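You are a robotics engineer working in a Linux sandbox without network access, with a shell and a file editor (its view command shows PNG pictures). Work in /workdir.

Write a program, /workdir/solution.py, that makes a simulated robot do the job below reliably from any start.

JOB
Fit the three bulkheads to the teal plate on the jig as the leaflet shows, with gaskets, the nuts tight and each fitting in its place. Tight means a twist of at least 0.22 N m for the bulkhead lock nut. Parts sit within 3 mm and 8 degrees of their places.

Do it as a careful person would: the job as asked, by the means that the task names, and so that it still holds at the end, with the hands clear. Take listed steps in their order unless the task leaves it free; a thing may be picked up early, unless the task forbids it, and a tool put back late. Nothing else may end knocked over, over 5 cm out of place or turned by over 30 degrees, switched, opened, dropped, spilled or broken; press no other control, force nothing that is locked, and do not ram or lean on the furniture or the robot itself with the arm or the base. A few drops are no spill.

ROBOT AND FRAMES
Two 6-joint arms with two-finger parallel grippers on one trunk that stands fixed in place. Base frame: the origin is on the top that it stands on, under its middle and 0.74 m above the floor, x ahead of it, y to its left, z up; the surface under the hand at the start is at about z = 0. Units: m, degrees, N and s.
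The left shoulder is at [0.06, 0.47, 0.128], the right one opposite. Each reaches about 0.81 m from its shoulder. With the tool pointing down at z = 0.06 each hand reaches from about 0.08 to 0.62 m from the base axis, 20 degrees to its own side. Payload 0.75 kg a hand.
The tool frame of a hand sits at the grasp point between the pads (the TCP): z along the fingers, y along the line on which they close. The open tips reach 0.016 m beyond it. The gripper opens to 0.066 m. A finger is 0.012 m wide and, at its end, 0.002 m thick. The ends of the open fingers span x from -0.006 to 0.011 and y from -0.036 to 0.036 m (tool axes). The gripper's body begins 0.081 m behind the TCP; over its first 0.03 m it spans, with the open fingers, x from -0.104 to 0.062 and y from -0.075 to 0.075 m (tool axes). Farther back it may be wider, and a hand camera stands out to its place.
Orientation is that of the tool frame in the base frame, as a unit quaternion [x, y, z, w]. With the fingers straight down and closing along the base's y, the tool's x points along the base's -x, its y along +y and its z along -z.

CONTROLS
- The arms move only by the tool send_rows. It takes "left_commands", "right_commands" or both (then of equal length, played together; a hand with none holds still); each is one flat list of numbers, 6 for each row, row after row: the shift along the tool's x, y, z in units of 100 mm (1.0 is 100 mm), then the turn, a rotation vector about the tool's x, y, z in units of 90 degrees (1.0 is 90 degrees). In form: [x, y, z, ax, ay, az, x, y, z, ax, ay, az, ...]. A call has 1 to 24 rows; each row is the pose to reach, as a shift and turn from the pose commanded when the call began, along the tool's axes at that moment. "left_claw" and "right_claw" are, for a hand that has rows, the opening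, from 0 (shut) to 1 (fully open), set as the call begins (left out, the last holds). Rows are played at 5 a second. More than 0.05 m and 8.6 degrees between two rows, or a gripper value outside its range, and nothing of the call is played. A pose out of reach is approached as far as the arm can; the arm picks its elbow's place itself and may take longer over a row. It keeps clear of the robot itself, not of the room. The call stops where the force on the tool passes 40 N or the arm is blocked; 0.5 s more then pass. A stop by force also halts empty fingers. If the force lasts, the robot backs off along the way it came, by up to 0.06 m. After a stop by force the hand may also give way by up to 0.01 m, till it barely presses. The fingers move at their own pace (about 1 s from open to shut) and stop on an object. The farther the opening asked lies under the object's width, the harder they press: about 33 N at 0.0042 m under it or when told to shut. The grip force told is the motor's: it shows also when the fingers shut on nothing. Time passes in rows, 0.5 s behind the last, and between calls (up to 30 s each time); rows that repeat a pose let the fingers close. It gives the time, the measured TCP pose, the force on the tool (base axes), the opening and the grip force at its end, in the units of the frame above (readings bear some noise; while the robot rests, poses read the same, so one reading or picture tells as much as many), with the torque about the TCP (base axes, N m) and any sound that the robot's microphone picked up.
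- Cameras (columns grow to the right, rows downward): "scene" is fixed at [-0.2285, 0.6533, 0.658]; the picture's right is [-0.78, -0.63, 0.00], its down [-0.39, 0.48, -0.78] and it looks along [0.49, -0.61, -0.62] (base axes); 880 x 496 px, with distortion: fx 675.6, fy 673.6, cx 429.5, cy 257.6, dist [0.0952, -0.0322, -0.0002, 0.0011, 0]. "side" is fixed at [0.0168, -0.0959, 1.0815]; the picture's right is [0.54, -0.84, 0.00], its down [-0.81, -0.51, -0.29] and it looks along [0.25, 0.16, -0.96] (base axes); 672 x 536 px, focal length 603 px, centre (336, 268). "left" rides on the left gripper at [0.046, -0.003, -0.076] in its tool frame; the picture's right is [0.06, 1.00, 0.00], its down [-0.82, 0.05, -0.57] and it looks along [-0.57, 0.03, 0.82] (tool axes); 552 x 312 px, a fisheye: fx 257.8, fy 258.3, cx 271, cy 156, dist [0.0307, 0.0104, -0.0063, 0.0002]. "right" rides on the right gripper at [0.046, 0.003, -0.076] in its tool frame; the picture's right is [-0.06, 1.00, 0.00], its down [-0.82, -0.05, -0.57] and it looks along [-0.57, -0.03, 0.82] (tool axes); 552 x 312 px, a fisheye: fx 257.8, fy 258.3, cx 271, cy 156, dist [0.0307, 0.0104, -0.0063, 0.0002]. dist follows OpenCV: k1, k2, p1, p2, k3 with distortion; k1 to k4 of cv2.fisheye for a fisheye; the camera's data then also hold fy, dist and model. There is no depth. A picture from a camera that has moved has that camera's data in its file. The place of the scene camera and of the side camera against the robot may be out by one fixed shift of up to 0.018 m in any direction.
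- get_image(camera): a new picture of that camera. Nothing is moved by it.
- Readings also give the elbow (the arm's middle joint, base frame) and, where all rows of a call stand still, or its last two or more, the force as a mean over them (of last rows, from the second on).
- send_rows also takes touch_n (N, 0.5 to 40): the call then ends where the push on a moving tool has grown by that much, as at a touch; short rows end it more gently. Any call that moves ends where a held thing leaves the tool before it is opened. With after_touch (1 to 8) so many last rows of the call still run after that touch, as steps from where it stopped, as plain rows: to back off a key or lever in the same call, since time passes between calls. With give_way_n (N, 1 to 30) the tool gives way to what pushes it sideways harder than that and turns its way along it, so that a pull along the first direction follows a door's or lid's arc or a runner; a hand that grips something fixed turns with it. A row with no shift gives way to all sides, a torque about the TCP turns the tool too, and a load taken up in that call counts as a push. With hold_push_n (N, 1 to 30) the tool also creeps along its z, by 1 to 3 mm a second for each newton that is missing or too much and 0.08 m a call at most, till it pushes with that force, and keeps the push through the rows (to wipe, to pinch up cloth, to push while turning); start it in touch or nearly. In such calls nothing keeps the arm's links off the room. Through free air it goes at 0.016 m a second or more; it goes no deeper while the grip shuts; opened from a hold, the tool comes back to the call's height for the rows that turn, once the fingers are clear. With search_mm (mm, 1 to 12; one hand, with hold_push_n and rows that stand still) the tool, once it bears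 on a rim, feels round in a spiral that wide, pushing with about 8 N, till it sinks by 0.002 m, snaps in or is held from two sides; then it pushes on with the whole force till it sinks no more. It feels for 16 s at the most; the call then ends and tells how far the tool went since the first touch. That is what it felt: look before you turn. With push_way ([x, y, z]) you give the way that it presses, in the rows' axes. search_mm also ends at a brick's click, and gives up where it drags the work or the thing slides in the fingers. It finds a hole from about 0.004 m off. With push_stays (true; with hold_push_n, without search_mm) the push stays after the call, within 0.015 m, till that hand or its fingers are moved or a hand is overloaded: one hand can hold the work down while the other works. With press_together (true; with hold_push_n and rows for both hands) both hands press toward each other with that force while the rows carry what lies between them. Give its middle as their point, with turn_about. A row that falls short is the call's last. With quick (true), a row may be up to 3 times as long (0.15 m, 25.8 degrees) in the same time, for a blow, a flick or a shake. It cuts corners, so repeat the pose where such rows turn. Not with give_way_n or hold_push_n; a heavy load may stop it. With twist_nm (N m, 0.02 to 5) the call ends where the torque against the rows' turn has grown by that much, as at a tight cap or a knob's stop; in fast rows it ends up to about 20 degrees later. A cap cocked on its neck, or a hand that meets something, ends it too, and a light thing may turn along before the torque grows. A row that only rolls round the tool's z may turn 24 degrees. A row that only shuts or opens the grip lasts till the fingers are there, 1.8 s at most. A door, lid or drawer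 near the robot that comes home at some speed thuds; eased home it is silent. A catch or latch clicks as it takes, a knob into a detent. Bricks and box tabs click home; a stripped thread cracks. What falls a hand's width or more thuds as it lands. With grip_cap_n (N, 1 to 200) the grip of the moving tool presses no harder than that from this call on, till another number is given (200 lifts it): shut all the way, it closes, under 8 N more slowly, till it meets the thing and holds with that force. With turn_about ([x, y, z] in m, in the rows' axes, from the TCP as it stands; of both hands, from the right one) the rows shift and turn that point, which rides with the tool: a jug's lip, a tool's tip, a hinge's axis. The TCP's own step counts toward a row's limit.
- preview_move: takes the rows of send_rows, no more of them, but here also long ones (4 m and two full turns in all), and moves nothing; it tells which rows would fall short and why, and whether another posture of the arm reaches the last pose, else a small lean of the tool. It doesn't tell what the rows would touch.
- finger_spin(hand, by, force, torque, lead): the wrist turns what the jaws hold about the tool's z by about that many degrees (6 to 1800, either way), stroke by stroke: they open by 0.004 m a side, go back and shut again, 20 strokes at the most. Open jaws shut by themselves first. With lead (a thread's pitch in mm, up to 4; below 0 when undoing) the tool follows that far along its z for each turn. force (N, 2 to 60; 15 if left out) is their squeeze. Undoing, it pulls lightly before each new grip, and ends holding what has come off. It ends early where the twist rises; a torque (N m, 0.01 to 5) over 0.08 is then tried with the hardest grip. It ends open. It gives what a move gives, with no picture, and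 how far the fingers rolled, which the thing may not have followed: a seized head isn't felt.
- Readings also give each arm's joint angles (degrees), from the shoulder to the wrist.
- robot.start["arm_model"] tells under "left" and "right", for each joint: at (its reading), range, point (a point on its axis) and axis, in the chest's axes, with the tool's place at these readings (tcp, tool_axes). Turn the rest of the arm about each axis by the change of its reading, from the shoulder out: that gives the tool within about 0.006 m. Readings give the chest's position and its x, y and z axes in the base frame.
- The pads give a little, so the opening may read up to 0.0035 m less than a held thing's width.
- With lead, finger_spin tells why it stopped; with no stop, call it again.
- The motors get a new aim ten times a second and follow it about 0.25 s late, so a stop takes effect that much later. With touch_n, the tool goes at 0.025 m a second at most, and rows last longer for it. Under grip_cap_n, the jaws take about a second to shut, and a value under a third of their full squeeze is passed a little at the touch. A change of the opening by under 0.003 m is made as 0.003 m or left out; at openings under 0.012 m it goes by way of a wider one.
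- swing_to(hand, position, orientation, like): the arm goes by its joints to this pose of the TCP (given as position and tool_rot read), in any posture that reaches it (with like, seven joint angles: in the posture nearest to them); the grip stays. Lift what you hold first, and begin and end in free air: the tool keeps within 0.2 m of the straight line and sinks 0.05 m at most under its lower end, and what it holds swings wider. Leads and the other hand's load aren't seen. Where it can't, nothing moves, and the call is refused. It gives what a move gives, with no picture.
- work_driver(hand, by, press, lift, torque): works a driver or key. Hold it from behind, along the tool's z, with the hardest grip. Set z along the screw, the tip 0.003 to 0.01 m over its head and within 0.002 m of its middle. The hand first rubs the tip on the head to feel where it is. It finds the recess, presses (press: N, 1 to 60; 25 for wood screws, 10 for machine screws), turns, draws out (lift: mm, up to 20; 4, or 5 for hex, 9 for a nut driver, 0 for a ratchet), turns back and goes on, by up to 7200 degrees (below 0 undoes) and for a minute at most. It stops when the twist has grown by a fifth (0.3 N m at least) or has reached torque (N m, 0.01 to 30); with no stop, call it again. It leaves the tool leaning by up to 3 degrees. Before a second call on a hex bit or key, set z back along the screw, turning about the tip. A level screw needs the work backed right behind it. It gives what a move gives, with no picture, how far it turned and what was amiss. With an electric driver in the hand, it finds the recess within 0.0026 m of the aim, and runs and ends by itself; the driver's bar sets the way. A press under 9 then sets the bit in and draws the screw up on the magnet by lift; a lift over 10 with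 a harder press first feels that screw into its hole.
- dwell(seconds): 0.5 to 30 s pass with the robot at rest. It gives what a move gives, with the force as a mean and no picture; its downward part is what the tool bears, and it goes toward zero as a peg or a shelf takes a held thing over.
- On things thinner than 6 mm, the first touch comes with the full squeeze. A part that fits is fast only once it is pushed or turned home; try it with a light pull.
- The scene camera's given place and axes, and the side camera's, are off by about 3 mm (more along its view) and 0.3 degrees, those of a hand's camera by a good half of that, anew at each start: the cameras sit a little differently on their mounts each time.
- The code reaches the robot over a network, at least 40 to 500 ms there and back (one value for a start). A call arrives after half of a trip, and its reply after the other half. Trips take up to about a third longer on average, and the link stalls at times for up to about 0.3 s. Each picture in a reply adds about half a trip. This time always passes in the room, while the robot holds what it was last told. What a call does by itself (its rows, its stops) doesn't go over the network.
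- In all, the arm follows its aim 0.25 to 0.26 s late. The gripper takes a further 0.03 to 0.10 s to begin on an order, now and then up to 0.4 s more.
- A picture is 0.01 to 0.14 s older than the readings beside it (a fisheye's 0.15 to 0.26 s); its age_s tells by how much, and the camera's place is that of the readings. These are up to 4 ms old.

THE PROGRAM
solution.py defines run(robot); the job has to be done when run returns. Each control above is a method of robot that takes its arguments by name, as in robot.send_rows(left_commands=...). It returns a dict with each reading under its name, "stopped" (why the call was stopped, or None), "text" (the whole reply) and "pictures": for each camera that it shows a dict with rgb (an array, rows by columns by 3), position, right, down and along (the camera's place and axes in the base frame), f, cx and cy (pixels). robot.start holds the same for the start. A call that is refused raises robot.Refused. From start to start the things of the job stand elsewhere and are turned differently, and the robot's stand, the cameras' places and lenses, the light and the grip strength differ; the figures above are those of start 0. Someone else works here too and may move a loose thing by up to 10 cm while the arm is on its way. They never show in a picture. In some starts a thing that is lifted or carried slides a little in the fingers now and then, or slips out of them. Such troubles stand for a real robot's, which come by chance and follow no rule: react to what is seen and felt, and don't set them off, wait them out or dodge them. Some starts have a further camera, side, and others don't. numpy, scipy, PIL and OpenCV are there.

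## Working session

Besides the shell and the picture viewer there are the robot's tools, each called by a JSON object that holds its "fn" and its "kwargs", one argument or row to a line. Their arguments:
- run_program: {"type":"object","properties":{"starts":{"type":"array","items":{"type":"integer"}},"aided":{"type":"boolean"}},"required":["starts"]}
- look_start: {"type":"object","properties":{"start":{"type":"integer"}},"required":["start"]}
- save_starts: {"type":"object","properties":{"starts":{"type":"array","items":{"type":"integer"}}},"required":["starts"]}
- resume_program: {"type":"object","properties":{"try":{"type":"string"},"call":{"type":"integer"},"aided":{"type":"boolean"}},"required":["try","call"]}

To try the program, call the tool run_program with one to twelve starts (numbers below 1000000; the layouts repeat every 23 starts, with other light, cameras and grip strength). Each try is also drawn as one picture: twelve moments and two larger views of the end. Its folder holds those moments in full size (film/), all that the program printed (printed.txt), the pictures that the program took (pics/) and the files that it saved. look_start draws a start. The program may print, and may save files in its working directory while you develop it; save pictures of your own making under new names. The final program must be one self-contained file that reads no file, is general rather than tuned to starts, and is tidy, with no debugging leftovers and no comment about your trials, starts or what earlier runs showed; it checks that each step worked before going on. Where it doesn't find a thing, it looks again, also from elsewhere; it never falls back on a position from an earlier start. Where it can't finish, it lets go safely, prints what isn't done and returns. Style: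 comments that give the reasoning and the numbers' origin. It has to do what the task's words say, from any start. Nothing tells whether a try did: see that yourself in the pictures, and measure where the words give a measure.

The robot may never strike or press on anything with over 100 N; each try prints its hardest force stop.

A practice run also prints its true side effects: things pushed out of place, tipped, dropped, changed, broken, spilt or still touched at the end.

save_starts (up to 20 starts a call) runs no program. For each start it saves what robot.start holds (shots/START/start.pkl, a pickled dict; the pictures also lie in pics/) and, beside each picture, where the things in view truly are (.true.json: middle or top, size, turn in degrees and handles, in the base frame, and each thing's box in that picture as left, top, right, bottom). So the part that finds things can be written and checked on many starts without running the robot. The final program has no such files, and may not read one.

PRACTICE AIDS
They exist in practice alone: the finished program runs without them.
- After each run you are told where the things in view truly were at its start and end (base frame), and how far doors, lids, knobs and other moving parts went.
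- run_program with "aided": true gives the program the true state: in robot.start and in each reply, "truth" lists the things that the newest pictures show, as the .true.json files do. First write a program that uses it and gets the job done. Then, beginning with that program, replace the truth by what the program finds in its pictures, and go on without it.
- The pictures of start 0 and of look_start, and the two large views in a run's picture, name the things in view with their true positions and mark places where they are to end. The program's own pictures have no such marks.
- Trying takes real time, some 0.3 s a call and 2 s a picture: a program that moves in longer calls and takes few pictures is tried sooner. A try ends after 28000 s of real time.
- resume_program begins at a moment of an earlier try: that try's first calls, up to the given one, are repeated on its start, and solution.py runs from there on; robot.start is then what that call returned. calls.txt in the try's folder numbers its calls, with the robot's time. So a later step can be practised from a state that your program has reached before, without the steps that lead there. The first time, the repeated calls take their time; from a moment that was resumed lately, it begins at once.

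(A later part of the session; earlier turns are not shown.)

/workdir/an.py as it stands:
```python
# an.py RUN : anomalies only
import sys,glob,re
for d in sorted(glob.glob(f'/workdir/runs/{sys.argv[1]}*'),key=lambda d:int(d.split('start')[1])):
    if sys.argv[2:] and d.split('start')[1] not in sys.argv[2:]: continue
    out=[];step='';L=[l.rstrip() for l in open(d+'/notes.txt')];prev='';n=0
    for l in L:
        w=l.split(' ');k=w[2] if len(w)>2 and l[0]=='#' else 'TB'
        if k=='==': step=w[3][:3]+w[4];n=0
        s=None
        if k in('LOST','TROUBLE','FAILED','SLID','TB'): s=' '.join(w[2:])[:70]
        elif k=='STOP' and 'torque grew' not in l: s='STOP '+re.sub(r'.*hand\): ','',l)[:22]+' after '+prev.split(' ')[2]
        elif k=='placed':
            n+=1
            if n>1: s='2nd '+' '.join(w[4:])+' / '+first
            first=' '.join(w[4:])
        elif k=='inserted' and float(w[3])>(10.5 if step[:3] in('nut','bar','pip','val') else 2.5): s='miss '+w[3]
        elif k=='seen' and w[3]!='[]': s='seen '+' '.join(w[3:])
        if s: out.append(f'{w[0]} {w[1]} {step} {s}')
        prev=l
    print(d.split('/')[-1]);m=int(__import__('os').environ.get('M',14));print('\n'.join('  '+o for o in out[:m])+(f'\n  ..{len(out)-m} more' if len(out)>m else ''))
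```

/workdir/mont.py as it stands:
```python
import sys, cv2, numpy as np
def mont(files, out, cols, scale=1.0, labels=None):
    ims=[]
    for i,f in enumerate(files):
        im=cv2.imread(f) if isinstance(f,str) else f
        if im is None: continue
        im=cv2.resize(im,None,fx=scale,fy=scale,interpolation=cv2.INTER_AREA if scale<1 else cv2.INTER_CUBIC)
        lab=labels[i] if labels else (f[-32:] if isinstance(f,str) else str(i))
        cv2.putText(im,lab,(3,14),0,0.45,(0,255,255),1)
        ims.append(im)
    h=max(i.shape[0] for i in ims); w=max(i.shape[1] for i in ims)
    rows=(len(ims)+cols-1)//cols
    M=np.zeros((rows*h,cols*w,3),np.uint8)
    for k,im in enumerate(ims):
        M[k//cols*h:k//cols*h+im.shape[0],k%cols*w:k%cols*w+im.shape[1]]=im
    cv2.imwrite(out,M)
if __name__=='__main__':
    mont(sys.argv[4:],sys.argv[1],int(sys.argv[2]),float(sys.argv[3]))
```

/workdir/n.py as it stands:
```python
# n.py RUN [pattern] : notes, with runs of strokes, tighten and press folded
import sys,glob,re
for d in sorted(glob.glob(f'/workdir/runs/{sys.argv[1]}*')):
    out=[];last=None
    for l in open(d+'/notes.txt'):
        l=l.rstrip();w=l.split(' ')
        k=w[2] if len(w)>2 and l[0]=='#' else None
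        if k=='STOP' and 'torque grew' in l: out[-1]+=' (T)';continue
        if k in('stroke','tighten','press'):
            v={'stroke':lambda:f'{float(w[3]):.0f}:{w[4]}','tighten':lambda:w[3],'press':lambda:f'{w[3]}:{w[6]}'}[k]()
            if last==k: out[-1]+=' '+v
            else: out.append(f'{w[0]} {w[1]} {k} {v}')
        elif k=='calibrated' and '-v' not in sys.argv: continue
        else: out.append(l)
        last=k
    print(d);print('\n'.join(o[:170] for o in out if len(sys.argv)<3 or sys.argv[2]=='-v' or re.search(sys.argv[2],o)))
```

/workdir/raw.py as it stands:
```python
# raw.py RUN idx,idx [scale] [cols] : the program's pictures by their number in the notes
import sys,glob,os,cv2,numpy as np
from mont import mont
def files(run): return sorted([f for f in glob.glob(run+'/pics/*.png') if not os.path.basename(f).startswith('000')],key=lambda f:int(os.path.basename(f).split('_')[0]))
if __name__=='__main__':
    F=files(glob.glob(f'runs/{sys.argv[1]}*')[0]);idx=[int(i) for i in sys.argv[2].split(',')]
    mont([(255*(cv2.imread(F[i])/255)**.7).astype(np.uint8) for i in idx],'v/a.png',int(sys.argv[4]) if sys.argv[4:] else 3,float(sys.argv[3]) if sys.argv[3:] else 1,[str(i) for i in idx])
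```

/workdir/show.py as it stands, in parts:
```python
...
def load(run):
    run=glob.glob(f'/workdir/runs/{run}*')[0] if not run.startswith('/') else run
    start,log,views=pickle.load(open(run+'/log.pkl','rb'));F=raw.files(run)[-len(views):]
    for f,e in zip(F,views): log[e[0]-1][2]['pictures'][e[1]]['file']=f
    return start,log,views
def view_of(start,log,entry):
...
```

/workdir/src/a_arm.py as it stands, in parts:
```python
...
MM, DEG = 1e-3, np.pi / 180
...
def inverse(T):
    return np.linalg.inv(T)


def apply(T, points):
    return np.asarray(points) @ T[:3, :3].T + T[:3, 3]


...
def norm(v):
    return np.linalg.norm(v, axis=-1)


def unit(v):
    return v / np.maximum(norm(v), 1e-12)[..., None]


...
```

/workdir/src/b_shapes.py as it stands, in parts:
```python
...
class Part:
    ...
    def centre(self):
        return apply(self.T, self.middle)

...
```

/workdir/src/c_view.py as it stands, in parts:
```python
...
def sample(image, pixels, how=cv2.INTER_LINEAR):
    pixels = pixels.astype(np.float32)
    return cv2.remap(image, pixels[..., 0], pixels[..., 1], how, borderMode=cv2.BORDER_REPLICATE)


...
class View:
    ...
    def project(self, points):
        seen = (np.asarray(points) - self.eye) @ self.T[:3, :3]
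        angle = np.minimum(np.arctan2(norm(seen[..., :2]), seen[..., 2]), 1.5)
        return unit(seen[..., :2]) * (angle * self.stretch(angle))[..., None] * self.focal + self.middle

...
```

View /workdir/v/b.png

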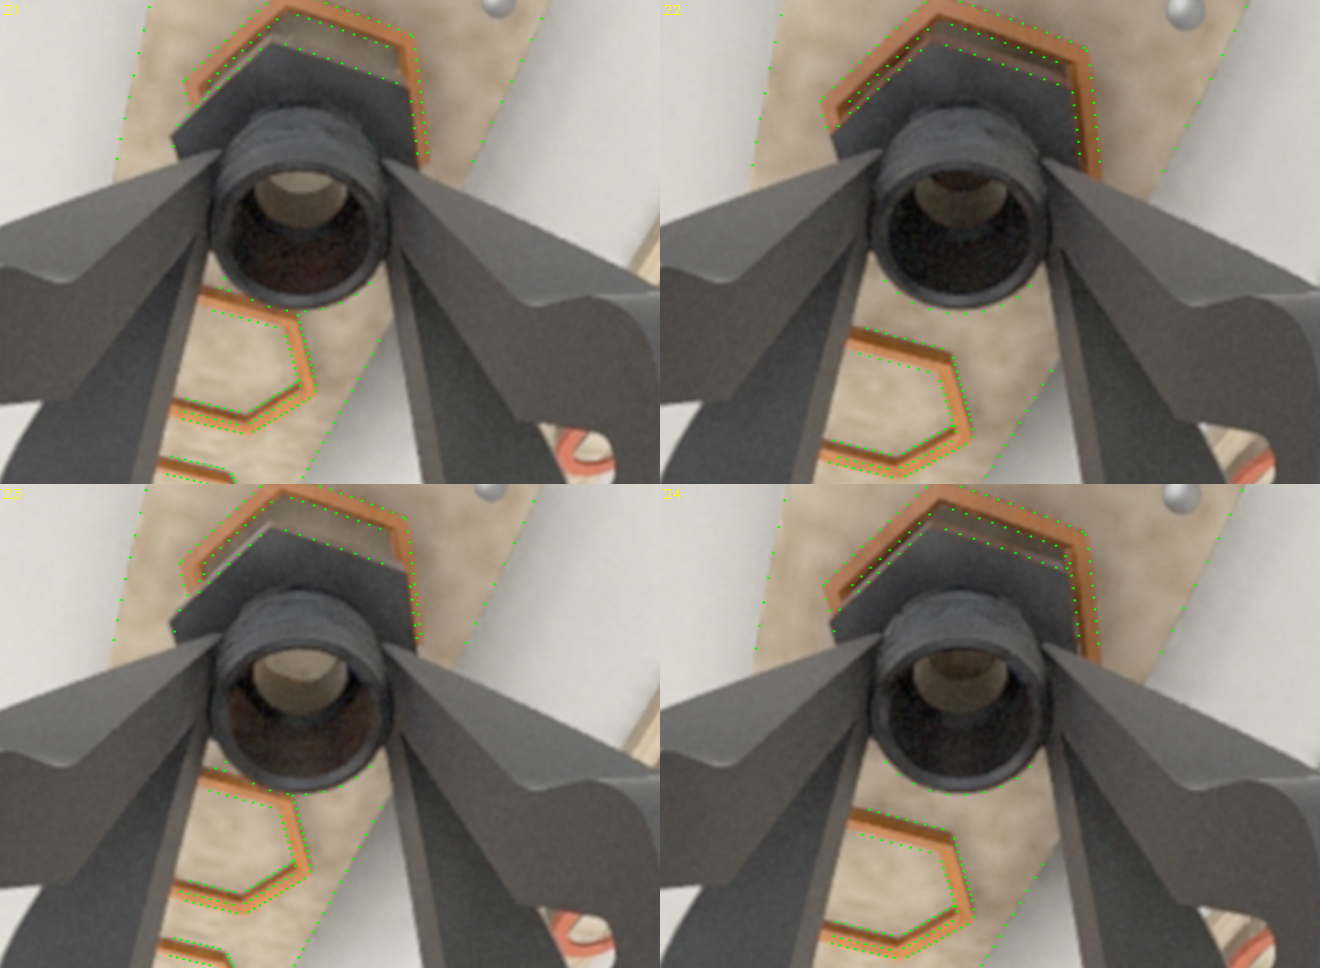

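```bash
cd /workdir && M=200 python an.py 028 | grep -v ' bul[012] ' | cut -c1-140
```

```text
028_start0
  #239 p52 gas0 STOP the force on the tool  after press
  #245 p54 gas0 2nd 0.33 [-0.0 0.4 1.7 -0.2 0.6 0.0] / 0.60 [-0.3 1.5 5.3 -8.2 -6.9 -0.0]
  #317 p65 gas2 STOP the force on the tool  after press
  #648 p107 pip1 SLID 0.30 0.68 [0.9 -0.3 1.9 0.3 0.3 -0.0]
028_start2
  #351 p73 nut0 SLID 0.54 0.97 [-0.9 -0.2 0.6 0.0 6.6 0.0]
  #569 p94 bar2 LOST barb [0.107 0.033 0.029]
  #590 p98 bar2 LOST barb [0.109 0.034 0.028]
  #610 p102 bar2 LOST barb [0.108 0.033 0.030]
  #634 p108 bar2 SLID 0.33 0.78 [5.2 0.5 -2.5 -0.0 5.4 -0.0]
  #642 p109 bar2 miss 14.43
  #655 p111 bar2 miss 14.00
  #675 p114 bar2 miss 13.34
  #693 p116 bar2 STOP the force on the tool  after press
  #693 p116 bar2 miss 13.48
  #697 p117 bar2 SLID 0.24 0.56 [-18.8 -0.1 -6.1 0.0 -25.1 -0.0]
  #711 p119 bar2 LOST barb [0.405 -0.045 0.036]
  #716 p121 bar2 LOST barb [0.354 -0.046 0.015]
  #727 p124 bar2 LOST barb [0.351 -0.045 0.018]
  #804 p138 bar2 SLID 0.35 0.73 [6.4 0.8 -1.5 -0.1 7.0 -0.0]
  #817 p140 bar2 miss 15.32
  #827 p142 bar2 miss 12.71
  #838 p144 bar2 miss 12.07
  #840 p145 bar2 SLID 0.52 0.85 [-2.7 0.1 -1.2 -0.1 -3.9 0.0]
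  #854 p146 bar2 miss 14.49
  #857 p147 bar2 SLID 0.48 0.74 [-3.3 -0.4 -1.8 0.3 -4.0 -0.0]
  #882 p149 bar2 LOST barb [0.392 -0.014 0.031]
  #896 p153 bar2 LOST barb [0.394 -0.016 0.030]
  #1012 p173 val0 LOST valve [0.109 0.023 0.044]
  #1017 p175 val0 seen ['valve'] 0
  #1028 p179 val0 LOST valve [0.123 -0.008 0.020]
  #1032 p181 val0 seen ['valve'] 0
  #1038 p184 val0 seen ['valve'] 0
  #1082 p202 val0 TROUBLE found no valve that can be taken
  #1126 p220 val0 TROUBLE found no valve that can be taken
  #1168 p238 val0 seen ['valve'] 0
  #1223 p259 val0 SLID 0.09 0.72 [2.8 0.3 10.5 0.1 -16.1 0.4]
028_start3
  #550 p107 gas1 2nd 0.80 [0.9 -0.4 17.6 -19.1 -4.2 -0.1] / 0.78 [0.1 -1.0 20.0 -20.6 -5.0 -0.0]
  #569 p109 gas1 2nd 0.30 [0.0 -0.9 1.0 0.1 0.1 0.0] / 0.80 [0.9 -0.4 17.6 -19.1 -4.2 -0.1]
  #600 p114 gas2 STOP the force on the tool  after press
  #648 p123 pla1 miss 19.92
  #662 p126 pla1 miss 19.90
  #677 p129 pla1 miss 19.90
  #690 p132 pla1 miss 19.56
  #731 p139 pla1 miss 20.14
  #743 p142 pla1 miss 20.81
  #978 p167 nut2 miss 11.35
  #1036 p171 bar2 LOST barb [0.297 -0.235 0.048]
  #1052 p175 bar2 LOST barb [0.301 -0.234 0.036]
  #1066 p179 bar2 LOST barb [0.301 -0.234 0.036]
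  #1081 p183 bar2 LOST barb [0.301 -0.235 0.036]
  #1096 p187 bar2 LOST barb [0.302 -0.235 0.036]
  #1113 p191 bar2 LOST barb [0.303 -0.236 0.036]
  #1131 p195 bar2 LOST barb [0.303 -0.236 0.035]
  #1143 p199 bar2 LOST barb [0.303 -0.236 0.036]
  #1156 p203 bar2 LOST barb [0.304 -0.236 0.035]
  #1173 p207 bar2 LOST barb [0.304 -0.237 0.035]
  #1189 p211 bar2 LOST barb [0.304 -0.236 0.036]
  #1208 p215 bar2 LOST barb [0.305 -0.237 0.036]
  #1221 p219 bar2 LOST barb [0.305 -0.236 0.035]
  #1231 p222 bar2 LOST barb [0.303 -0.238 0.047]
  #1239 p225 bar2 SLID 0.10 0.47 [-2.7 1.1 -6.0 -0.7 -5.2 0.0]
  #1242 p226 bar2 SLID 0.20 0.70 [9.8 -0.8 1.0 0.2 9.0 0.0]
  #1376 p245 val0 STOP the force on the tool  after press
028_start4
  #191 p48 gas1 STOP the force on the tool  after press
  #197 p50 gas1 2nd 0.83 [0.4 -0.4 18.0 -16.5 4.2 0.1] / 0.80 [-0.0 -0.4 18.4 -17.5 4.0 -0.0]
  #214 p52 gas1 2nd 0.33 [-0.1 -0.1 0.1 -0.1 -0.6 0.0] / 0.83 [0.4 -0.4 18.0 -16.5 4.2 0.1]
  #252 p59 gas2 2nd 0.52 [-0.7 -0.0 2.0 -1.0 -0.9 0.0] / 0.23 [-0.4 0.0 2.2 0.1 0.6 -0.0]
  #491 p86 bar2 LOST barb [0.271 0.264 0.031]
  #609 p105 val0 miss 26.66
  #611 p106 val0 SLID 0.11 0.34 [-41.4 -4.1 -5.4 0.6 -38.2 3.9]
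  #651 p111 val0 2nd 0.00 [0.2 -0.7 -1.6 -1.2 -1.4 8.1] / 0.03 [1.2 0.7 0.8 -0.7 0.5 -24.0]
  #651 p111 val0 LOST valve [0.200 -0.014 0.076]
  #724 p123 val0 2nd 0.72 [0.9 -0.4 1.0 -0.7 -1.7 -4.3] / 0.00 [0.2 -0.7 -1.6 -1.2 -1.4 8.1]
028_start5
  #175 p45 gas0 2nd 0.31 [-0.3 -0.2 -0.2 0.6 -0.9 0.0] / 0.28 [0.3 0.1 2.7 0.5 -0.4 -0.0]
  #220 p53 gas1 2nd 0.28 [0.1 -0.2 1.3 0.3 -1.0 -0.0] / 0.26 [-0.1 -0.6 0.2 -0.1 0.3 0.0]
  #220 p53 gas1 LOST gasket [0.208 0.050 0.028]
  #228 p55 gas1 seen ['gasket'] 9
  #234 p58 gas1 seen ['gasket'] 9
  #280 p77 gas1 LOST gasket [0.203 0.026 0.049]
  #284 p79 gas1 seen ['gasket'] 9
  #290 p82 gas1 seen ['gasket'] 9
  #348 p102 gas1 2nd 0.48 [-0.0 -0.3 1.0 -0.7 -0.1 0.0] / 0.28 [0.1 -0.2 1.3 0.3 -1.0 -0.0]
  #348 p102 gas2 TROUBLE found no gasket that can be taken
  #424 p125 gas2 STOP the force on the tool  after press
  #432 p127 gas2 2nd 0.43 [-0.3 0.3 0.8 -0.2 -0.7 0.0] / 0.22 [-0.3 -0.3 0.1 0.4 -0.5 0.0]
  #450 p132 pla1 SLID 0.51 0.85 [0.3 -0.0 0.1 -0.0 0.1 0.6]
  #514 p143 nut0 SLID 0.65 0.93 [-0.4 0.0 0.3 -0.0 1.7 -0.0]
  #795 p163 bar2 LOST barb [0.190 -0.306 0.029]
  #810 p167 bar2 LOST barb [0.191 -0.307 0.029]
  #826 p171 bar2 LOST barb [0.192 -0.307 0.028]
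  #835 p175 bar2 LOST barb [0.192 -0.308 0.030]
  #850 p179 bar2 LOST barb [0.194 -0.307 0.028]
  #866 p183 bar2 LOST barb [0.193 -0.307 0.029]
  #880 p187 bar2 LOST barb [0.193 -0.307 0.029]
  #895 p191 bar2 LOST barb [0.193 -0.307 0.029]
  #911 p197 bar2 SLID 0.39 0.76 [5.2 -0.4 -3.3 -0.0 4.7 -0.0]
  #921 p198 bar2 miss 14.04
  #1034 p219 val0 2nd 0.46 [-0.0 -0.4 1.1 -0.8 0.3 5.4] / 0.52 [1.1 -0.7 0.7 -0.9 -1.6 -6.4]
  #1076 p225 val0 2nd 0.56 [0.8 -0.6 0.9 -1.0 -1.4 -6.9] / 0.46 [-0.0 -0.4 1.1 -0.8 0.3 5.4]
  #1078 p226 val0 2nd 0.47 [-0.0 -0.2 1.2 -0.6 0.3 15.0] / 0.56 [0.8 -0.6 0.9 -1.0 -1.4 -6.9]
  #1132 p232 val0 2nd 0.56 [0.8 -0.7 0.3 -0.9 -1.4 -7.6] / 0.47 [-0.0 -0.2 1.2 -0.6 0.3 15.0]
  #1134 p233 val0 2nd 0.51 [-0.1 -0.4 1.1 -0.8 0.3 23.0] / 0.56 [0.8 -0.7 0.3 -0.9 -1.4 -7.6]
  #1190 p240 val0 2nd 0.54 [0.6 -0.7 0.4 -0.8 -0.9 -7.5] / 0.51 [-0.1 -0.4 1.1 -0.8 0.3 23.0]
  #1192 p241 val0 2nd 0.51 [-0.0 -0.8 0.9 -1.0 0.3 17.9] / 0.54 [0.6 -0.7 0.4 -0.8 -0.9 -7.5]
  #1235 p247 val0 2nd 0.57 [0.5 -0.3 0.9 -0.6 -1.2 -6.6] / 0.51 [-0.0 -0.8 0.9 -1.0 0.3 17.9]
  #1237 p248 val0 2nd 0.52 [0.2 -0.6 0.9 -1.2 0.0 18.6] / 0.57 [0.5 -0.3 0.9 -0.6 -1.2 -6.6]
  #1271 p254 val0 2nd 0.59 [0.8 -0.5 0.9 -0.8 -1.2 -6.3] / 0.52 [0.2 -0.6 0.9 -1.2 0.0 18.6]
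  #1273 p255 val0 2nd 0.49 [0.2 -0.9 0.6 -1.2 0.3 21.4] / 0.59 [0.8 -0.5 0.9 -0.8 -1.2 -6.3]
  #1311 p261 val0 2nd 0.57 [1.1 -0.6 0.6 -0.7 -1.6 -7.8] / 0.49 [0.2 -0.9 0.6 -1.2 0.3 21.4]
  #1313 p262 val0 2nd 0.48 [-0.1 -0.6 1.1 -0.7 0.7 20.1] / 0.57 [1.1 -0.6 0.6 -0.7 -1.6 -7.8]
  #1360 p268 val0 2nd 0.56 [0.9 -0.6 0.8 -0.7 -1.3 -8.4] / 0.48 [-0.1 -0.6 1.1 -0.7 0.7 20.1]
  #1362 p269 val0 2nd 0.48 [0.1 -0.6 1.2 -0.8 0.5 19.9] / 0.56 [0.9 -0.6 0.8 -0.7 -1.3 -8.4]
  #1395 p275 val0 2nd 0.54 [0.1 -0.2 1.0 -0.5 -0.6 -6.4] / 0.48 [0.1 -0.6 1.2 -0.8 0.5 19.9]
  #1397 p276 val0 2nd 0.49 [-0.1 -0.7 0.8 -1.1 0.3 24.0] / 0.54 [0.1 -0.2 1.0 -0.5 -0.6 -6.4]
  #1433 p282 val0 2nd 0.61 [1.0 -0.6 0.6 -1.0 -1.6 -6.6] / 0.49 [-0.1 -0.7 0.8 -1.1 0.3 24.0]
  #1435 p283 val0 2nd 0.49 [0.1 -0.6 0.8 -1.0 0.2 17.5] / 0.61 [1.0 -0.6 0.6 -1.0 -1.6 -6.6]
  #1471 p290 val0 2nd 0.55 [0.3 -0.3 1.2 -0.4 -0.8 -6.6] / 0.49 [0.1 -0.6 0.8 -1.0 0.2 17.5]
  #1473 p291 val0 2nd 0.49 [0.1 -0.9 0.7 -1.2 0.2 17.1] / 0.55 [0.3 -0.3 1.2 -0.4 -0.8 -6.6]
  #1522 p298 val0 2nd 0.53 [0.9 -0.6 0.7 -0.8 -1.4 -7.7] / 0.49 [0.1 -0.9 0.7 -1.2 0.2 17.1]
  #1524 p299 val0 2nd 0.55 [0.0 -0.7 1.1 -1.1 0.4 23.3] / 0.53 [0.9 -0.6 0.7 -0.8 -1.4 -7.7]
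  #1574 p306 val0 2nd 0.50 [0.5 -0.5 0.8 -0.6 -1.0 -9.9] / 0.55 [0.0 -0.7 1.1 -1.1 0.4 23.3]
  #1576 p307 val0 2nd 0.50 [0.3 -0.6 1.1 -0.9 -0.2 -5.2] / 0.50 [0.5 -0.5 0.8 -0.6 -1.0 -9.9]
  #1591 p310 val0 FAILED the valve could not be fitted
028_start6
  #681 p197 gas1 2nd 0.49 [0.5 -0.1 0.9 0.1 0.2 -0.0] / 0.37 [0.3 -0.1 3.3 -0.5 -0.3 0.0]
  #737 p208 pla1 SLID 0.02 0.88 [0.5 0.0 4.6 -0.2 0.1 -0.1]
  #855 p218 nut1 LOST nut [0.164 -0.292 0.008]
  #881 p225 nut1 miss 10.69
  #1020 p235 bar2 LOST barb [0.236 0.299 0.032]
  #1079 p246 pip1 SLID 0.60 0.59 [-0.0 0.0 0.0 -0.0 -0.0 0.0]
  #1140 p257 val0 SLID 0.27 0.66 [-1.9 -0.3 0.8 0.3 -1.7 -2.8]
028_start7
  #43 p17  seen ['pipe'] 12
  #474 p88 gas0 STOP the force on the tool  after press
  #482 p90 gas0 2nd 0.28 [-0.4 -0.1 0.8 -0.1 -0.2 -0.0] / 0.27 [0.3 -0.1 0.8 0.8 0.1 0.0]
  #482 p90 gas0 LOST gasket [0.214 -0.067 0.028]
  #487 p92 gas0 seen ['gasket'] 10
  #493 p95 gas0 seen ['gasket'] 10
  #535 p113 gas0 seen ['gasket'] 10
  #578 p131 gas0 seen ['gasket'] 10
  #634 p153 gas0 SLID 0.63 0.93 [0.3 -0.3 -0.0 -0.2 -0.5 -0.0]
  #1139 p217 gas0 SLID 0.55 0.84 [-0.4 0.2 0.1 0.0 -0.4 0.0]
  #1175 p221 gas0 FAILED the gasket could not be fitted
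028_start8
028_start9
  #157 p40 gas0 STOP the force on the tool  after press
  #164 p42 gas0 2nd 0.46 [0.0 0.4 2.1 0.0 0.6 -0.0] / 0.32 [-0.4 -0.0 3.1 0.1 0.1 -0.0]
  #248 p55 gas2 STOP the force on the tool  after press
  #436 p74 nut0 2nd 0.00 [0.0 0.0 0.0 0.0 0.0 0.0] / 0.00 [-0.4 0.3 -1.4 0.0 0.0 -0.0]
  #436 p74 nut0 LOST nut [0.212 0.139 0.046]
  #453 p80 nut0 SLID 0.57 0.94 [-0.9 0.1 1.2 0.0 0.1 -0.0]
  #497 p82 nut0 2nd 0.90 [0.1 0.2 0.3 0.1 0.2 0.0] / 0.00 [0.0 0.0 0.0 0.0 0.0 0.0]
  #537 p90 nut1 SLID 0.67 0.94 [-0.4 0.2 0.5 0.1 1.1 -0.0]
028_start10
  #192 p46 gas1 STOP the force on the tool  after press
  #198 p48 gas1 2nd 0.69 [-0.4 0.2 17.8 -21.2 5.5 0.0] / 0.59 [0.5 0.8 17.0 -21.4 5.6 0.1]
  #209 p49 gas1 STOP the force on the tool  after press
  #213 p50 gas1 2nd 0.79 [-0.1 -1.2 19.6 -22.6 3.2 -0.2] / 0.69 [-0.4 0.2 17.8 -21.2 5.5 0.0]
  #215 p51 gas1 2nd 0.84 [0.8 -0.7 17.1 -21.1 2.9 -0.1] / 0.79 [-0.1 -1.2 19.6 -22.6 3.2 -0.2]
  #227 p52 gas1 STOP the force on the tool  after press
  #231 p53 gas1 2nd 0.79 [0.1 -0.7 19.4 -22.3 3.3 -0.3] / 0.84 [0.8 -0.7 17.1 -21.1 2.9 -0.1]
  #233 p54 gas1 2nd 0.81 [0.4 -0.2 18.0 -21.0 3.0 0.2] / 0.79 [0.1 -0.7 19.4 -22.3 3.3 -0.3]
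  #260 p55 gas1 STOP the force on the tool  after press
  #264 p56 gas1 2nd 0.77 [0.6 -0.5 19.1 -22.3 3.2 0.1] / 0.81 [0.4 -0.2 18.0 -21.0 3.0 0.2]
  #266 p57 gas1 2nd 0.77 [1.1 -0.2 17.7 -20.8 3.2 -0.1] / 0.77 [0.6 -0.5 19.1 -22.3 3.2 0.1]
  #277 p58 gas1 STOP the force on the tool  after press
  #281 p59 gas1 2nd 0.83 [0.6 -1.1 19.8 -22.4 3.2 -0.0] / 0.77 [1.1 -0.2 17.7 -20.8 3.2 -0.1]
  #283 p60 gas1 2nd 0.83 [1.2 -0.4 17.7 -20.9 3.3 -0.3] / 0.83 [0.6 -1.1 19.8 -22.4 3.2 -0.0]
  #295 p61 gas1 STOP the force on the tool  after press
  #299 p62 gas1 2nd 0.82 [0.6 -0.6 19.0 -22.2 3.1 0.0] / 0.83 [1.2 -0.4 17.7 -20.9 3.3 -0.3]
  #301 p63 gas1 2nd 0.82 [0.6 -0.3 18.7 -20.8 3.7 1.2] / 0.82 [0.6 -0.6 19.0 -22.2 3.1 0.0]
  #323 p64 gas1 STOP the force on the tool  after press
  #327 p65 gas1 2nd 0.82 [0.0 -1.1 19.5 -22.4 3.2 0.0] / 0.82 [0.6 -0.3 18.7 -20.8 3.7 1.2]
  #329 p66 gas1 2nd 0.78 [0.7 -0.5 17.4 -21.1 3.4 -0.1] / 0.82 [0.0 -1.1 19.5 -22.4 3.2 0.0]
  #343 p67 gas1 STOP the force on the tool  after press
  #347 p68 gas1 2nd 0.79 [0.1 -1.0 19.1 -21.5 3.3 -0.1] / 0.78 [0.7 -0.5 17.4 -21.1 3.4 -0.1]
  #349 p69 gas1 2nd 0.82 [0.5 -0.7 17.6 -20.5 3.7 0.2] / 0.79 [0.1 -1.0 19.1 -21.5 3.3 -0.1]
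  #367 p71 gas1 2nd 0.42 [0.1 -0.7 0.6 0.8 0.1 -0.0] / 0.82 [0.5 -0.7 17.6 -20.5 3.7 0.2]
  #413 p79 gas2 2nd 0.41 [-0.5 0.1 0.8 -0.5 -0.7 -0.0] / 0.12 [0.1 -0.5 0.8 0.1 -0.2 0.0]
  #650 p107 bar2 LOST barb [0.031 -0.312 0.029]
  #654 p108 bar2 LOST barb [0.257 0.364 0.031]
  #659 p110 bar2 seen ['barb'] 2
  #666 p113 bar2 seen ['barb'] 2
  #711 p133 bar2 LOST barb [0.032 -0.313 0.031]
  #728 p137 bar2 LOST barb [0.031 -0.310 0.027]
  #739 p141 bar2 LOST barb [0.033 -0.312 0.033]
  #748 p144 bar2 LOST barb [0.027 -0.320 0.026]
  #763 p148 bar2 LOST barb [0.032 -0.310 0.027]
  #773 p151 bar2 LOST barb [0.023 -0.312 0.027]
  #780 p154 bar2 LOST barb [0.024 -0.312 0.028]
  #800 p160 bar2 SLID 0.46 0.78 [6.5 -0.5 -2.3 -0.1 6.5 -0.0]
  #813 p162 bar2 miss 14.80
  #815 p163 bar2 SLID 0.61 0.85 [-4.1 0.3 -2.9 -0.3 -5.8 0.0]
  #835 p166 bar2 miss 15.91
  #895 p177 val0 LOST valve [0.358 -0.385 0.031]
  #943 p186 val0 miss 16.55
  #963 p188 val0 miss 16.15
  #978 p190 val0 miss 16.52
  #1038 p197 val0 2nd 0.76 [-0.3 -0.3 2.0 -1.1 0.5 -3.5] / 0.71 [0.3 -0.4 1.2 -0.5 -1.1 -7.5]
028_start11
  #246 p55 gas1 2nd 0.26 [-0.2 -0.5 0.1 0.2 -0.4 0.0] / 0.29 [0.0 -0.0 -0.3 -0.4 -0.3 0.0]
  #246 p55 gas1 LOST gasket [0.213 0.049 0.028]
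  #267 p59 gas1 2nd 0.46 [-0.0 0.1 0.5 -0.5 -0.1 0.0] / 0.26 [-0.2 -0.5 0.1 0.2 -0.4 0.0]
  #311 p64 gas2 STOP the force on the tool  after press
  #319 p66 gas2 2nd 0.36 [0.5 -0.0 0.5 0.5 0.5 -0.0] / 0.27 [0.4 -0.3 1.0 0.0 -0.5 0.0]
  #337 p71 pla1 SLID 0.06 0.88 [0.0 0.0 6.1 -0.0 0.1 0.4]
  #395 p81 nut0 SLID 0.67 0.96 [-0.3 0.1 0.3 -0.0 1.9 -0.0]
  #565 p95 nut2 miss 10.95
  #567 p96 nut2 SLID 0.54 0.95 [0.2 -0.2 0.6 0.0 9.2 0.0]
  #626 p99 bar2 LOST barb [0.307 0.245 0.033]
  #628 p100 bar2 LOST barb [0.303 0.415 0.031]
  #631 p101 bar2 LOST barb [0.269 -0.131 0.034]
  #635 p103 bar2 seen ['valve'] 2
  #647 p107 bar2 SLID 0.18 0.58 [11.3 0.3 -2.3 -0.1 8.6 -0.0]
  #862 p145 val0 SLID 0.06 0.51 [-17.0 1.8 5.2 -0.5 -10.0 4.8]
  #863 p145 val0 STOP the held thing left th after SLID
  #863 p145 val0 LOST valve [0.091 -0.044 0.155]
  #895 p151 val0 SLID 0.12 0.45 [-1.5 1.8 11.6 0.6 -7.2 2.5]
  #925 p157 val0 miss 18.54
  #927 p158 val0 SLID 0.31 0.63 [2.7 0.4 -1.4 -0.3 1.8 1.0]
028_start13
  #45 p17  seen ['plate'] 13
  #375 p87 nut0 LOST nut [0.105 0.045 0.008]
  #394 p93 nut0 SLID 0.56 0.88 [-0.8 0.1 1.1 -0.0 -0.3 0.0]
  #674 p109 bar2 LOST barb [0.404 -0.164 0.035]
  #852 p140 val0 2nd 0.75 [-0.4 -0.0 1.3 -1.2 0.4 -7.2] / 0.72 [0.2 0.1 1.4 -0.7 -1.6 -10.3]
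  #891 p146 val0 2nd 0.75 [1.0 -0.1 1.3 -0.8 -2.0 -9.6] / 0.75 [-0.4 -0.0 1.3 -1.2 0.4 -7.2]
  #893 p147 val0 2nd 0.74 [-0.1 -0.3 1.6 -1.4 0.4 -6.6] / 0.75 [1.0 -0.1 1.3 -0.8 -2.0 -9.6]
  #925 p153 val0 2nd 0.74 [1.0 -0.6 0.5 -1.0 -1.7 -2.9] / 0.74 [-0.1 -0.3 1.6 -1.4 0.4 -6.6]
```

```bash
cd /workdir && python n.py 028_start5 -v | grep -A32 '== barb' | cut -c1-150 | head -24;  python n.py 028_start5 -v | grep -E 'p19[4-9]|p20[0-2]' | cut -c1-150; python show.py 028_start5 162,163,194,195,196,197 1.6 3 130,40,410,260 g
```

```text
#785 p161 == barb 2
#785 p161 take barb right True 1.99 [0.184 -0.304 -0.007] h60/l0 [0.208 -0.035 0.032] h75/l0
#789 p162 closely ('barb', np.float64(0.51)) [6.1 -2.5 -0.9]
#791 p163 closely ('barb', np.float64(0.47)) [0.6 1.2 0.4]
#793 p163 gripped barb 28.80 22.90 [-0.9 0.4 0.3]
#795 p163 LOST barb [0.190 -0.306 0.029]
#801 p165 seen [] 3
#801 p165 take barb right True 1.99 [0.191 -0.312 -0.007] h45/l0 [0.208 -0.035 0.032] h75/l0
#804 p166 closely ('barb', np.float64(0.46)) [-0.1 5.1 -1.6]
#806 p167 closely ('barb', np.float64(0.44)) [1.0 0.9 0.5]
#808 p167 gripped barb 27.90 22.70 [-1.0 -0.7 -0.3]
#810 p167 LOST barb [0.191 -0.307 0.029]
#816 p169 seen [] 3
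#816 p169 take barb right True 1.99 [0.189 -0.313 -0.007] h45/l0 [0.208 -0.035 0.032] h75/l0
#819 p170 closely ('barb', np.float64(0.47)) [2.4 5.0 -2.8]
#821 p171 closely ('barb', np.float64(0.45)) [0.5 0.3 1.3]
#824 p171 gripped barb 27.00 23.00 [0.4 -0.2 -1.2]
#826 p171 LOST barb [0.192 -0.307 0.028]
#830 p173 seen [] 3
#830 p173 take barb right True 1.99 [0.190 -0.312 0.002] h45/l0 [0.208 -0.035 0.032] h75/l0
#833 p174 closely ('barb', np.float64(0.46)) [2.2 3.2 -7.3]
#835 p175 closely ('barb', np.float64(0.42)) [1.1 1.1 -0.9]
#835 p175 LOST barb [0.192 -0.308 0.030]
#840 p177 seen [] 3
#902 p194 closely ('barb', np.float64(0.45)) [1.3 4.8 -0.1]
#904 p195 closely ('barb', np.float64(0.42)) [0.6 0.3 0.8]
#906 p195 gripped barb 15.00 22.60 [-0.5 -0.6 -1.4]
#908 p196 hold 0.14 0.50 [4.0 -0.2 -0.8 0.1 1.3 -0.0]
#911 p197 calibrated [-0.0 -0.1 -0.5]
#911 p197 SLID 0.39 0.76 [5.2 -0.4 -3.3 -0.0 4.7 -0.0]
#911 p197 line up 0.85 0.76 [-0.1 5.4 -24.0 4.7 -1.1 -0.4]
#916 p198 calibrated [0.158 0.343 -0.084]
#916 p198 line up 0.85 0.76 [0.0 -0.3 -1.0 0.3 0.2 0.0]
#917 p198 press 0:21.0 0:16.7 0:14.2 5:14.0
#921 p198 inserted 14.04
#923 p199 calibrated [0.3 0.2 -0.4]
#923 p199 line up 0.85 0.73 [-0.9 -0.3 -21.5 -0.2 0.1 0.2]
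#930 p200 calibrated [-0.1 -0.1 -0.2]
#930 p200 line up 0.85 0.73 [0.3 0.6 -0.2 0.4 -0.2 0.2]
#932 p201 calibrated [0.0 -0.1 -0.2]
#932 p201 line up 0.86 0.73 [0.3 -0.1 -0.7 0.2 -0.2 0.0]
#933 p201 press 0:19.5 0:14.0 0:13.8 5:13.9 10:7.9 10:-3.0
#939 p201 inserted -2.99
#940 p201 firmly -2.89
#944 p202 at seat [7.2 7.7 7.6 6.0 2.4 0.0]
#944 p202 placed barb 0.72 [0.0 0.3 -0.5 0.9 -0.1 -0.0]
#944 p202 TRUE barb [0.208, -0.035, 0.069] tilt 0 yaw -164.0
#944 p202 == pipe 1
#944 p202 take pipe right False 1.90 [0.091 -0.165 -0.006] h90/l0 [0.105 0.045 0.000] h90/l0
```

View /workdir/v/a.png

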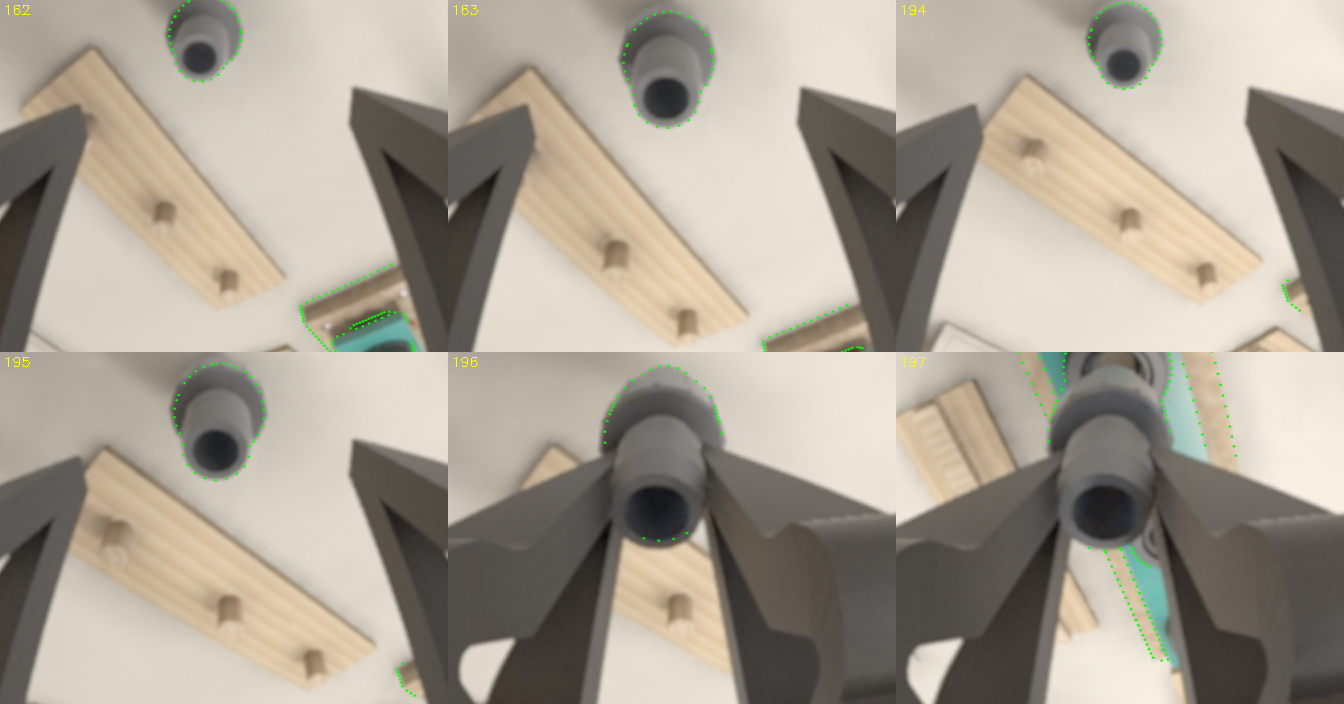

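```bash
cd /workdir && python n.py 028_start2 -v | grep -E 'p1(19|2[0-9]|3[0-3]) ' | cut -c1-150; python raw.py 028_start2 121,124,127,128 1.2 2
```

```text
#711 p119 closely
#711 p119 LOST barb [0.405 -0.045 0.036]
#711 p119 take barb right False -0.18 [0.388 -0.034 0.010] h-163/l24 [0.405 -0.045 0.000] h120/l55
#714 p120 closely ('barb', np.float64(0.55)) [-0.6 -0.5 -3.3]
#716 p121 closely
#716 p121 LOST barb [0.354 -0.046 0.015]
#723 p123 seen [] 3
#723 p123 take barb right False -0.41 [0.385 -0.036 0.013] h-164/l17 [0.390 -0.030 0.000] h120/l65
#727 p124 closely
#727 p124 LOST barb [0.351 -0.045 0.018]
#732 p126 seen [] 3
#732 p126 take barb right False -0.47 [0.387 -0.035 0.011] h-163/l9 [0.065 -0.101 0.010] h47/l9
#736 p127 closely ('barb', np.float64(0.56)) [2.8 0.3 1.8]
#738 p128 closely ('barb', np.float64(0.56)) [-0.3 -0.6 0.6]
#743 p128 gripped barb 19.90 32.60 [0.3 0.3 -0.6]
#745 p129 hold 0.46 0.61 [-0.1 0.0 -0.0 -0.0 1.2 -0.0]
#745 p129 to spot [0.115 -0.049 0.014] h-134/l3
#750 p130 press 0:12.4 0:11.7
#752 p130 set down -0.31
#754 p130 take barb right False 0.61 [0.115 -0.049 0.014] h-134/l33 [0.390 -0.030 0.000] h120/l55
#758 p131 closely ('barb', np.float64(0.67)) [-0.6 1.2 -4.0]
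#760 p132 closely ('barb', np.float64(0.53)) [0.6 1.2 -1.4]
#764 p132 gripped barb 17.10 33.50 [-0.2 -0.4 0.3]
#766 p133 hold 0.13 0.43 [0.7 0.2 -3.5 0.0 2.1 -0.0]
#766 p133 to spot [0.390 -0.015 0.000] h0/l57
```

View /workdir/v/a.png

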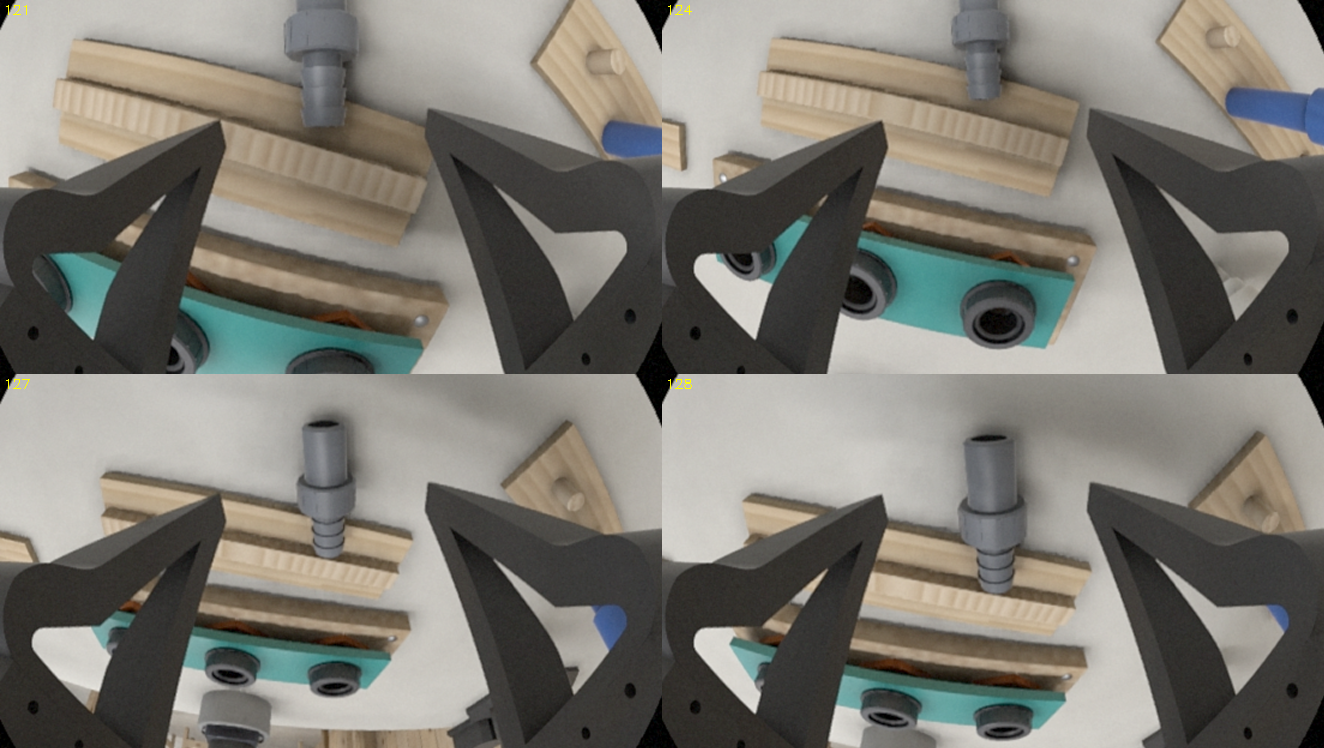

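```bash
cd /workdir && cat > un.py <<'E'
# un.py RUN idx,.. kind : the picture in the plane through the part's axis
from show import *
start,log,views=load(sys.argv[1]);ims=[];kind=sys.argv[3];S=7
for i in [int(i) for i in sys.argv[2].split(',')]:
    v,parts=view_of(start,log,views[i]);P=[p for p in parts if p.kind==kind];p=min(P,key=lambda p:norm(p.centre()-v.eye))
    t=[t for t in v.truth or [] if kind in t['name']];print(i,p.centre().round(4),p.T[:3,2].round(2),[(a['centre'],a.get('tilt'),a.get('size')) for a in t])
    e=apply(inverse(p.T),v.eye);u=unit(np.cross(Z,e*[1,1,0]));w=unit(e*[1,1,0]);d=norm(e[:2])
    z,r=np.mgrid[p.height/MM+6:-6:-1/S,-22:22:1/S]*MM
    pts=z[...,None]*Z+(r*np.sqrt(np.maximum(1-(r/d)**2,0)))[...,None]*u+(r*r/d)[...,None]*w
    im=(255*sample(v.light,v.project(apply(p.T,pts)),cv2.INTER_CUBIC).clip(0,1)**(.36)).astype(np.uint8)[...,::-1].copy()
    for s in p.solids:
        if hasattr(s.outer,'radius'):
            for zz in np.arange(s.z0,s.z1,.002):
                for sg in(1,-1): cv2.circle(im,(int((22+sg*s.outer.radius/MM)*S),int((p.height/MM+6-zz/MM)*S)),1,(0,255,0),-1)
    for zz in range(0,int(p.height/MM)+6,10): cv2.putText(im,str(zz),(0,int((p.height/MM+6-zz)*S)),0,.4,(0,0,255));cv2.line(im,(20,int((p.height/MM+6-zz)*S)),(40,int((p.height/MM+6-zz)*S)),(0,0,255))
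    ims.append(im)
mont(ims,'v/a.png',len(ims),1,sys.argv[2].split(','))
E
python un.py 028_start2 120,128,131,132 barb
```

```text
120 [ 0.35 -0.05  0.01] [-0.91 -0.3   0.27] [([0.358, -0.041, 0.014], 85, [0.03, 0.03, 0.073])]
128 [ 0.35 -0.05  0.02] [-0.96 -0.27  0.06] [([0.358, -0.041, 0.014], 85, [0.03, 0.03, 0.073])]
131 [ 0.09 -0.07  0.01] [-0.67 -0.72  0.17] [([0.094, -0.071, 0.014], 90, [0.03, 0.03, 0.073])]
132 [ 0.09 -0.07  0.01] [-0.66 -0.73  0.19] [([0.094, -0.071, 0.014], 90, [0.03, 0.03, 0.073])]
```

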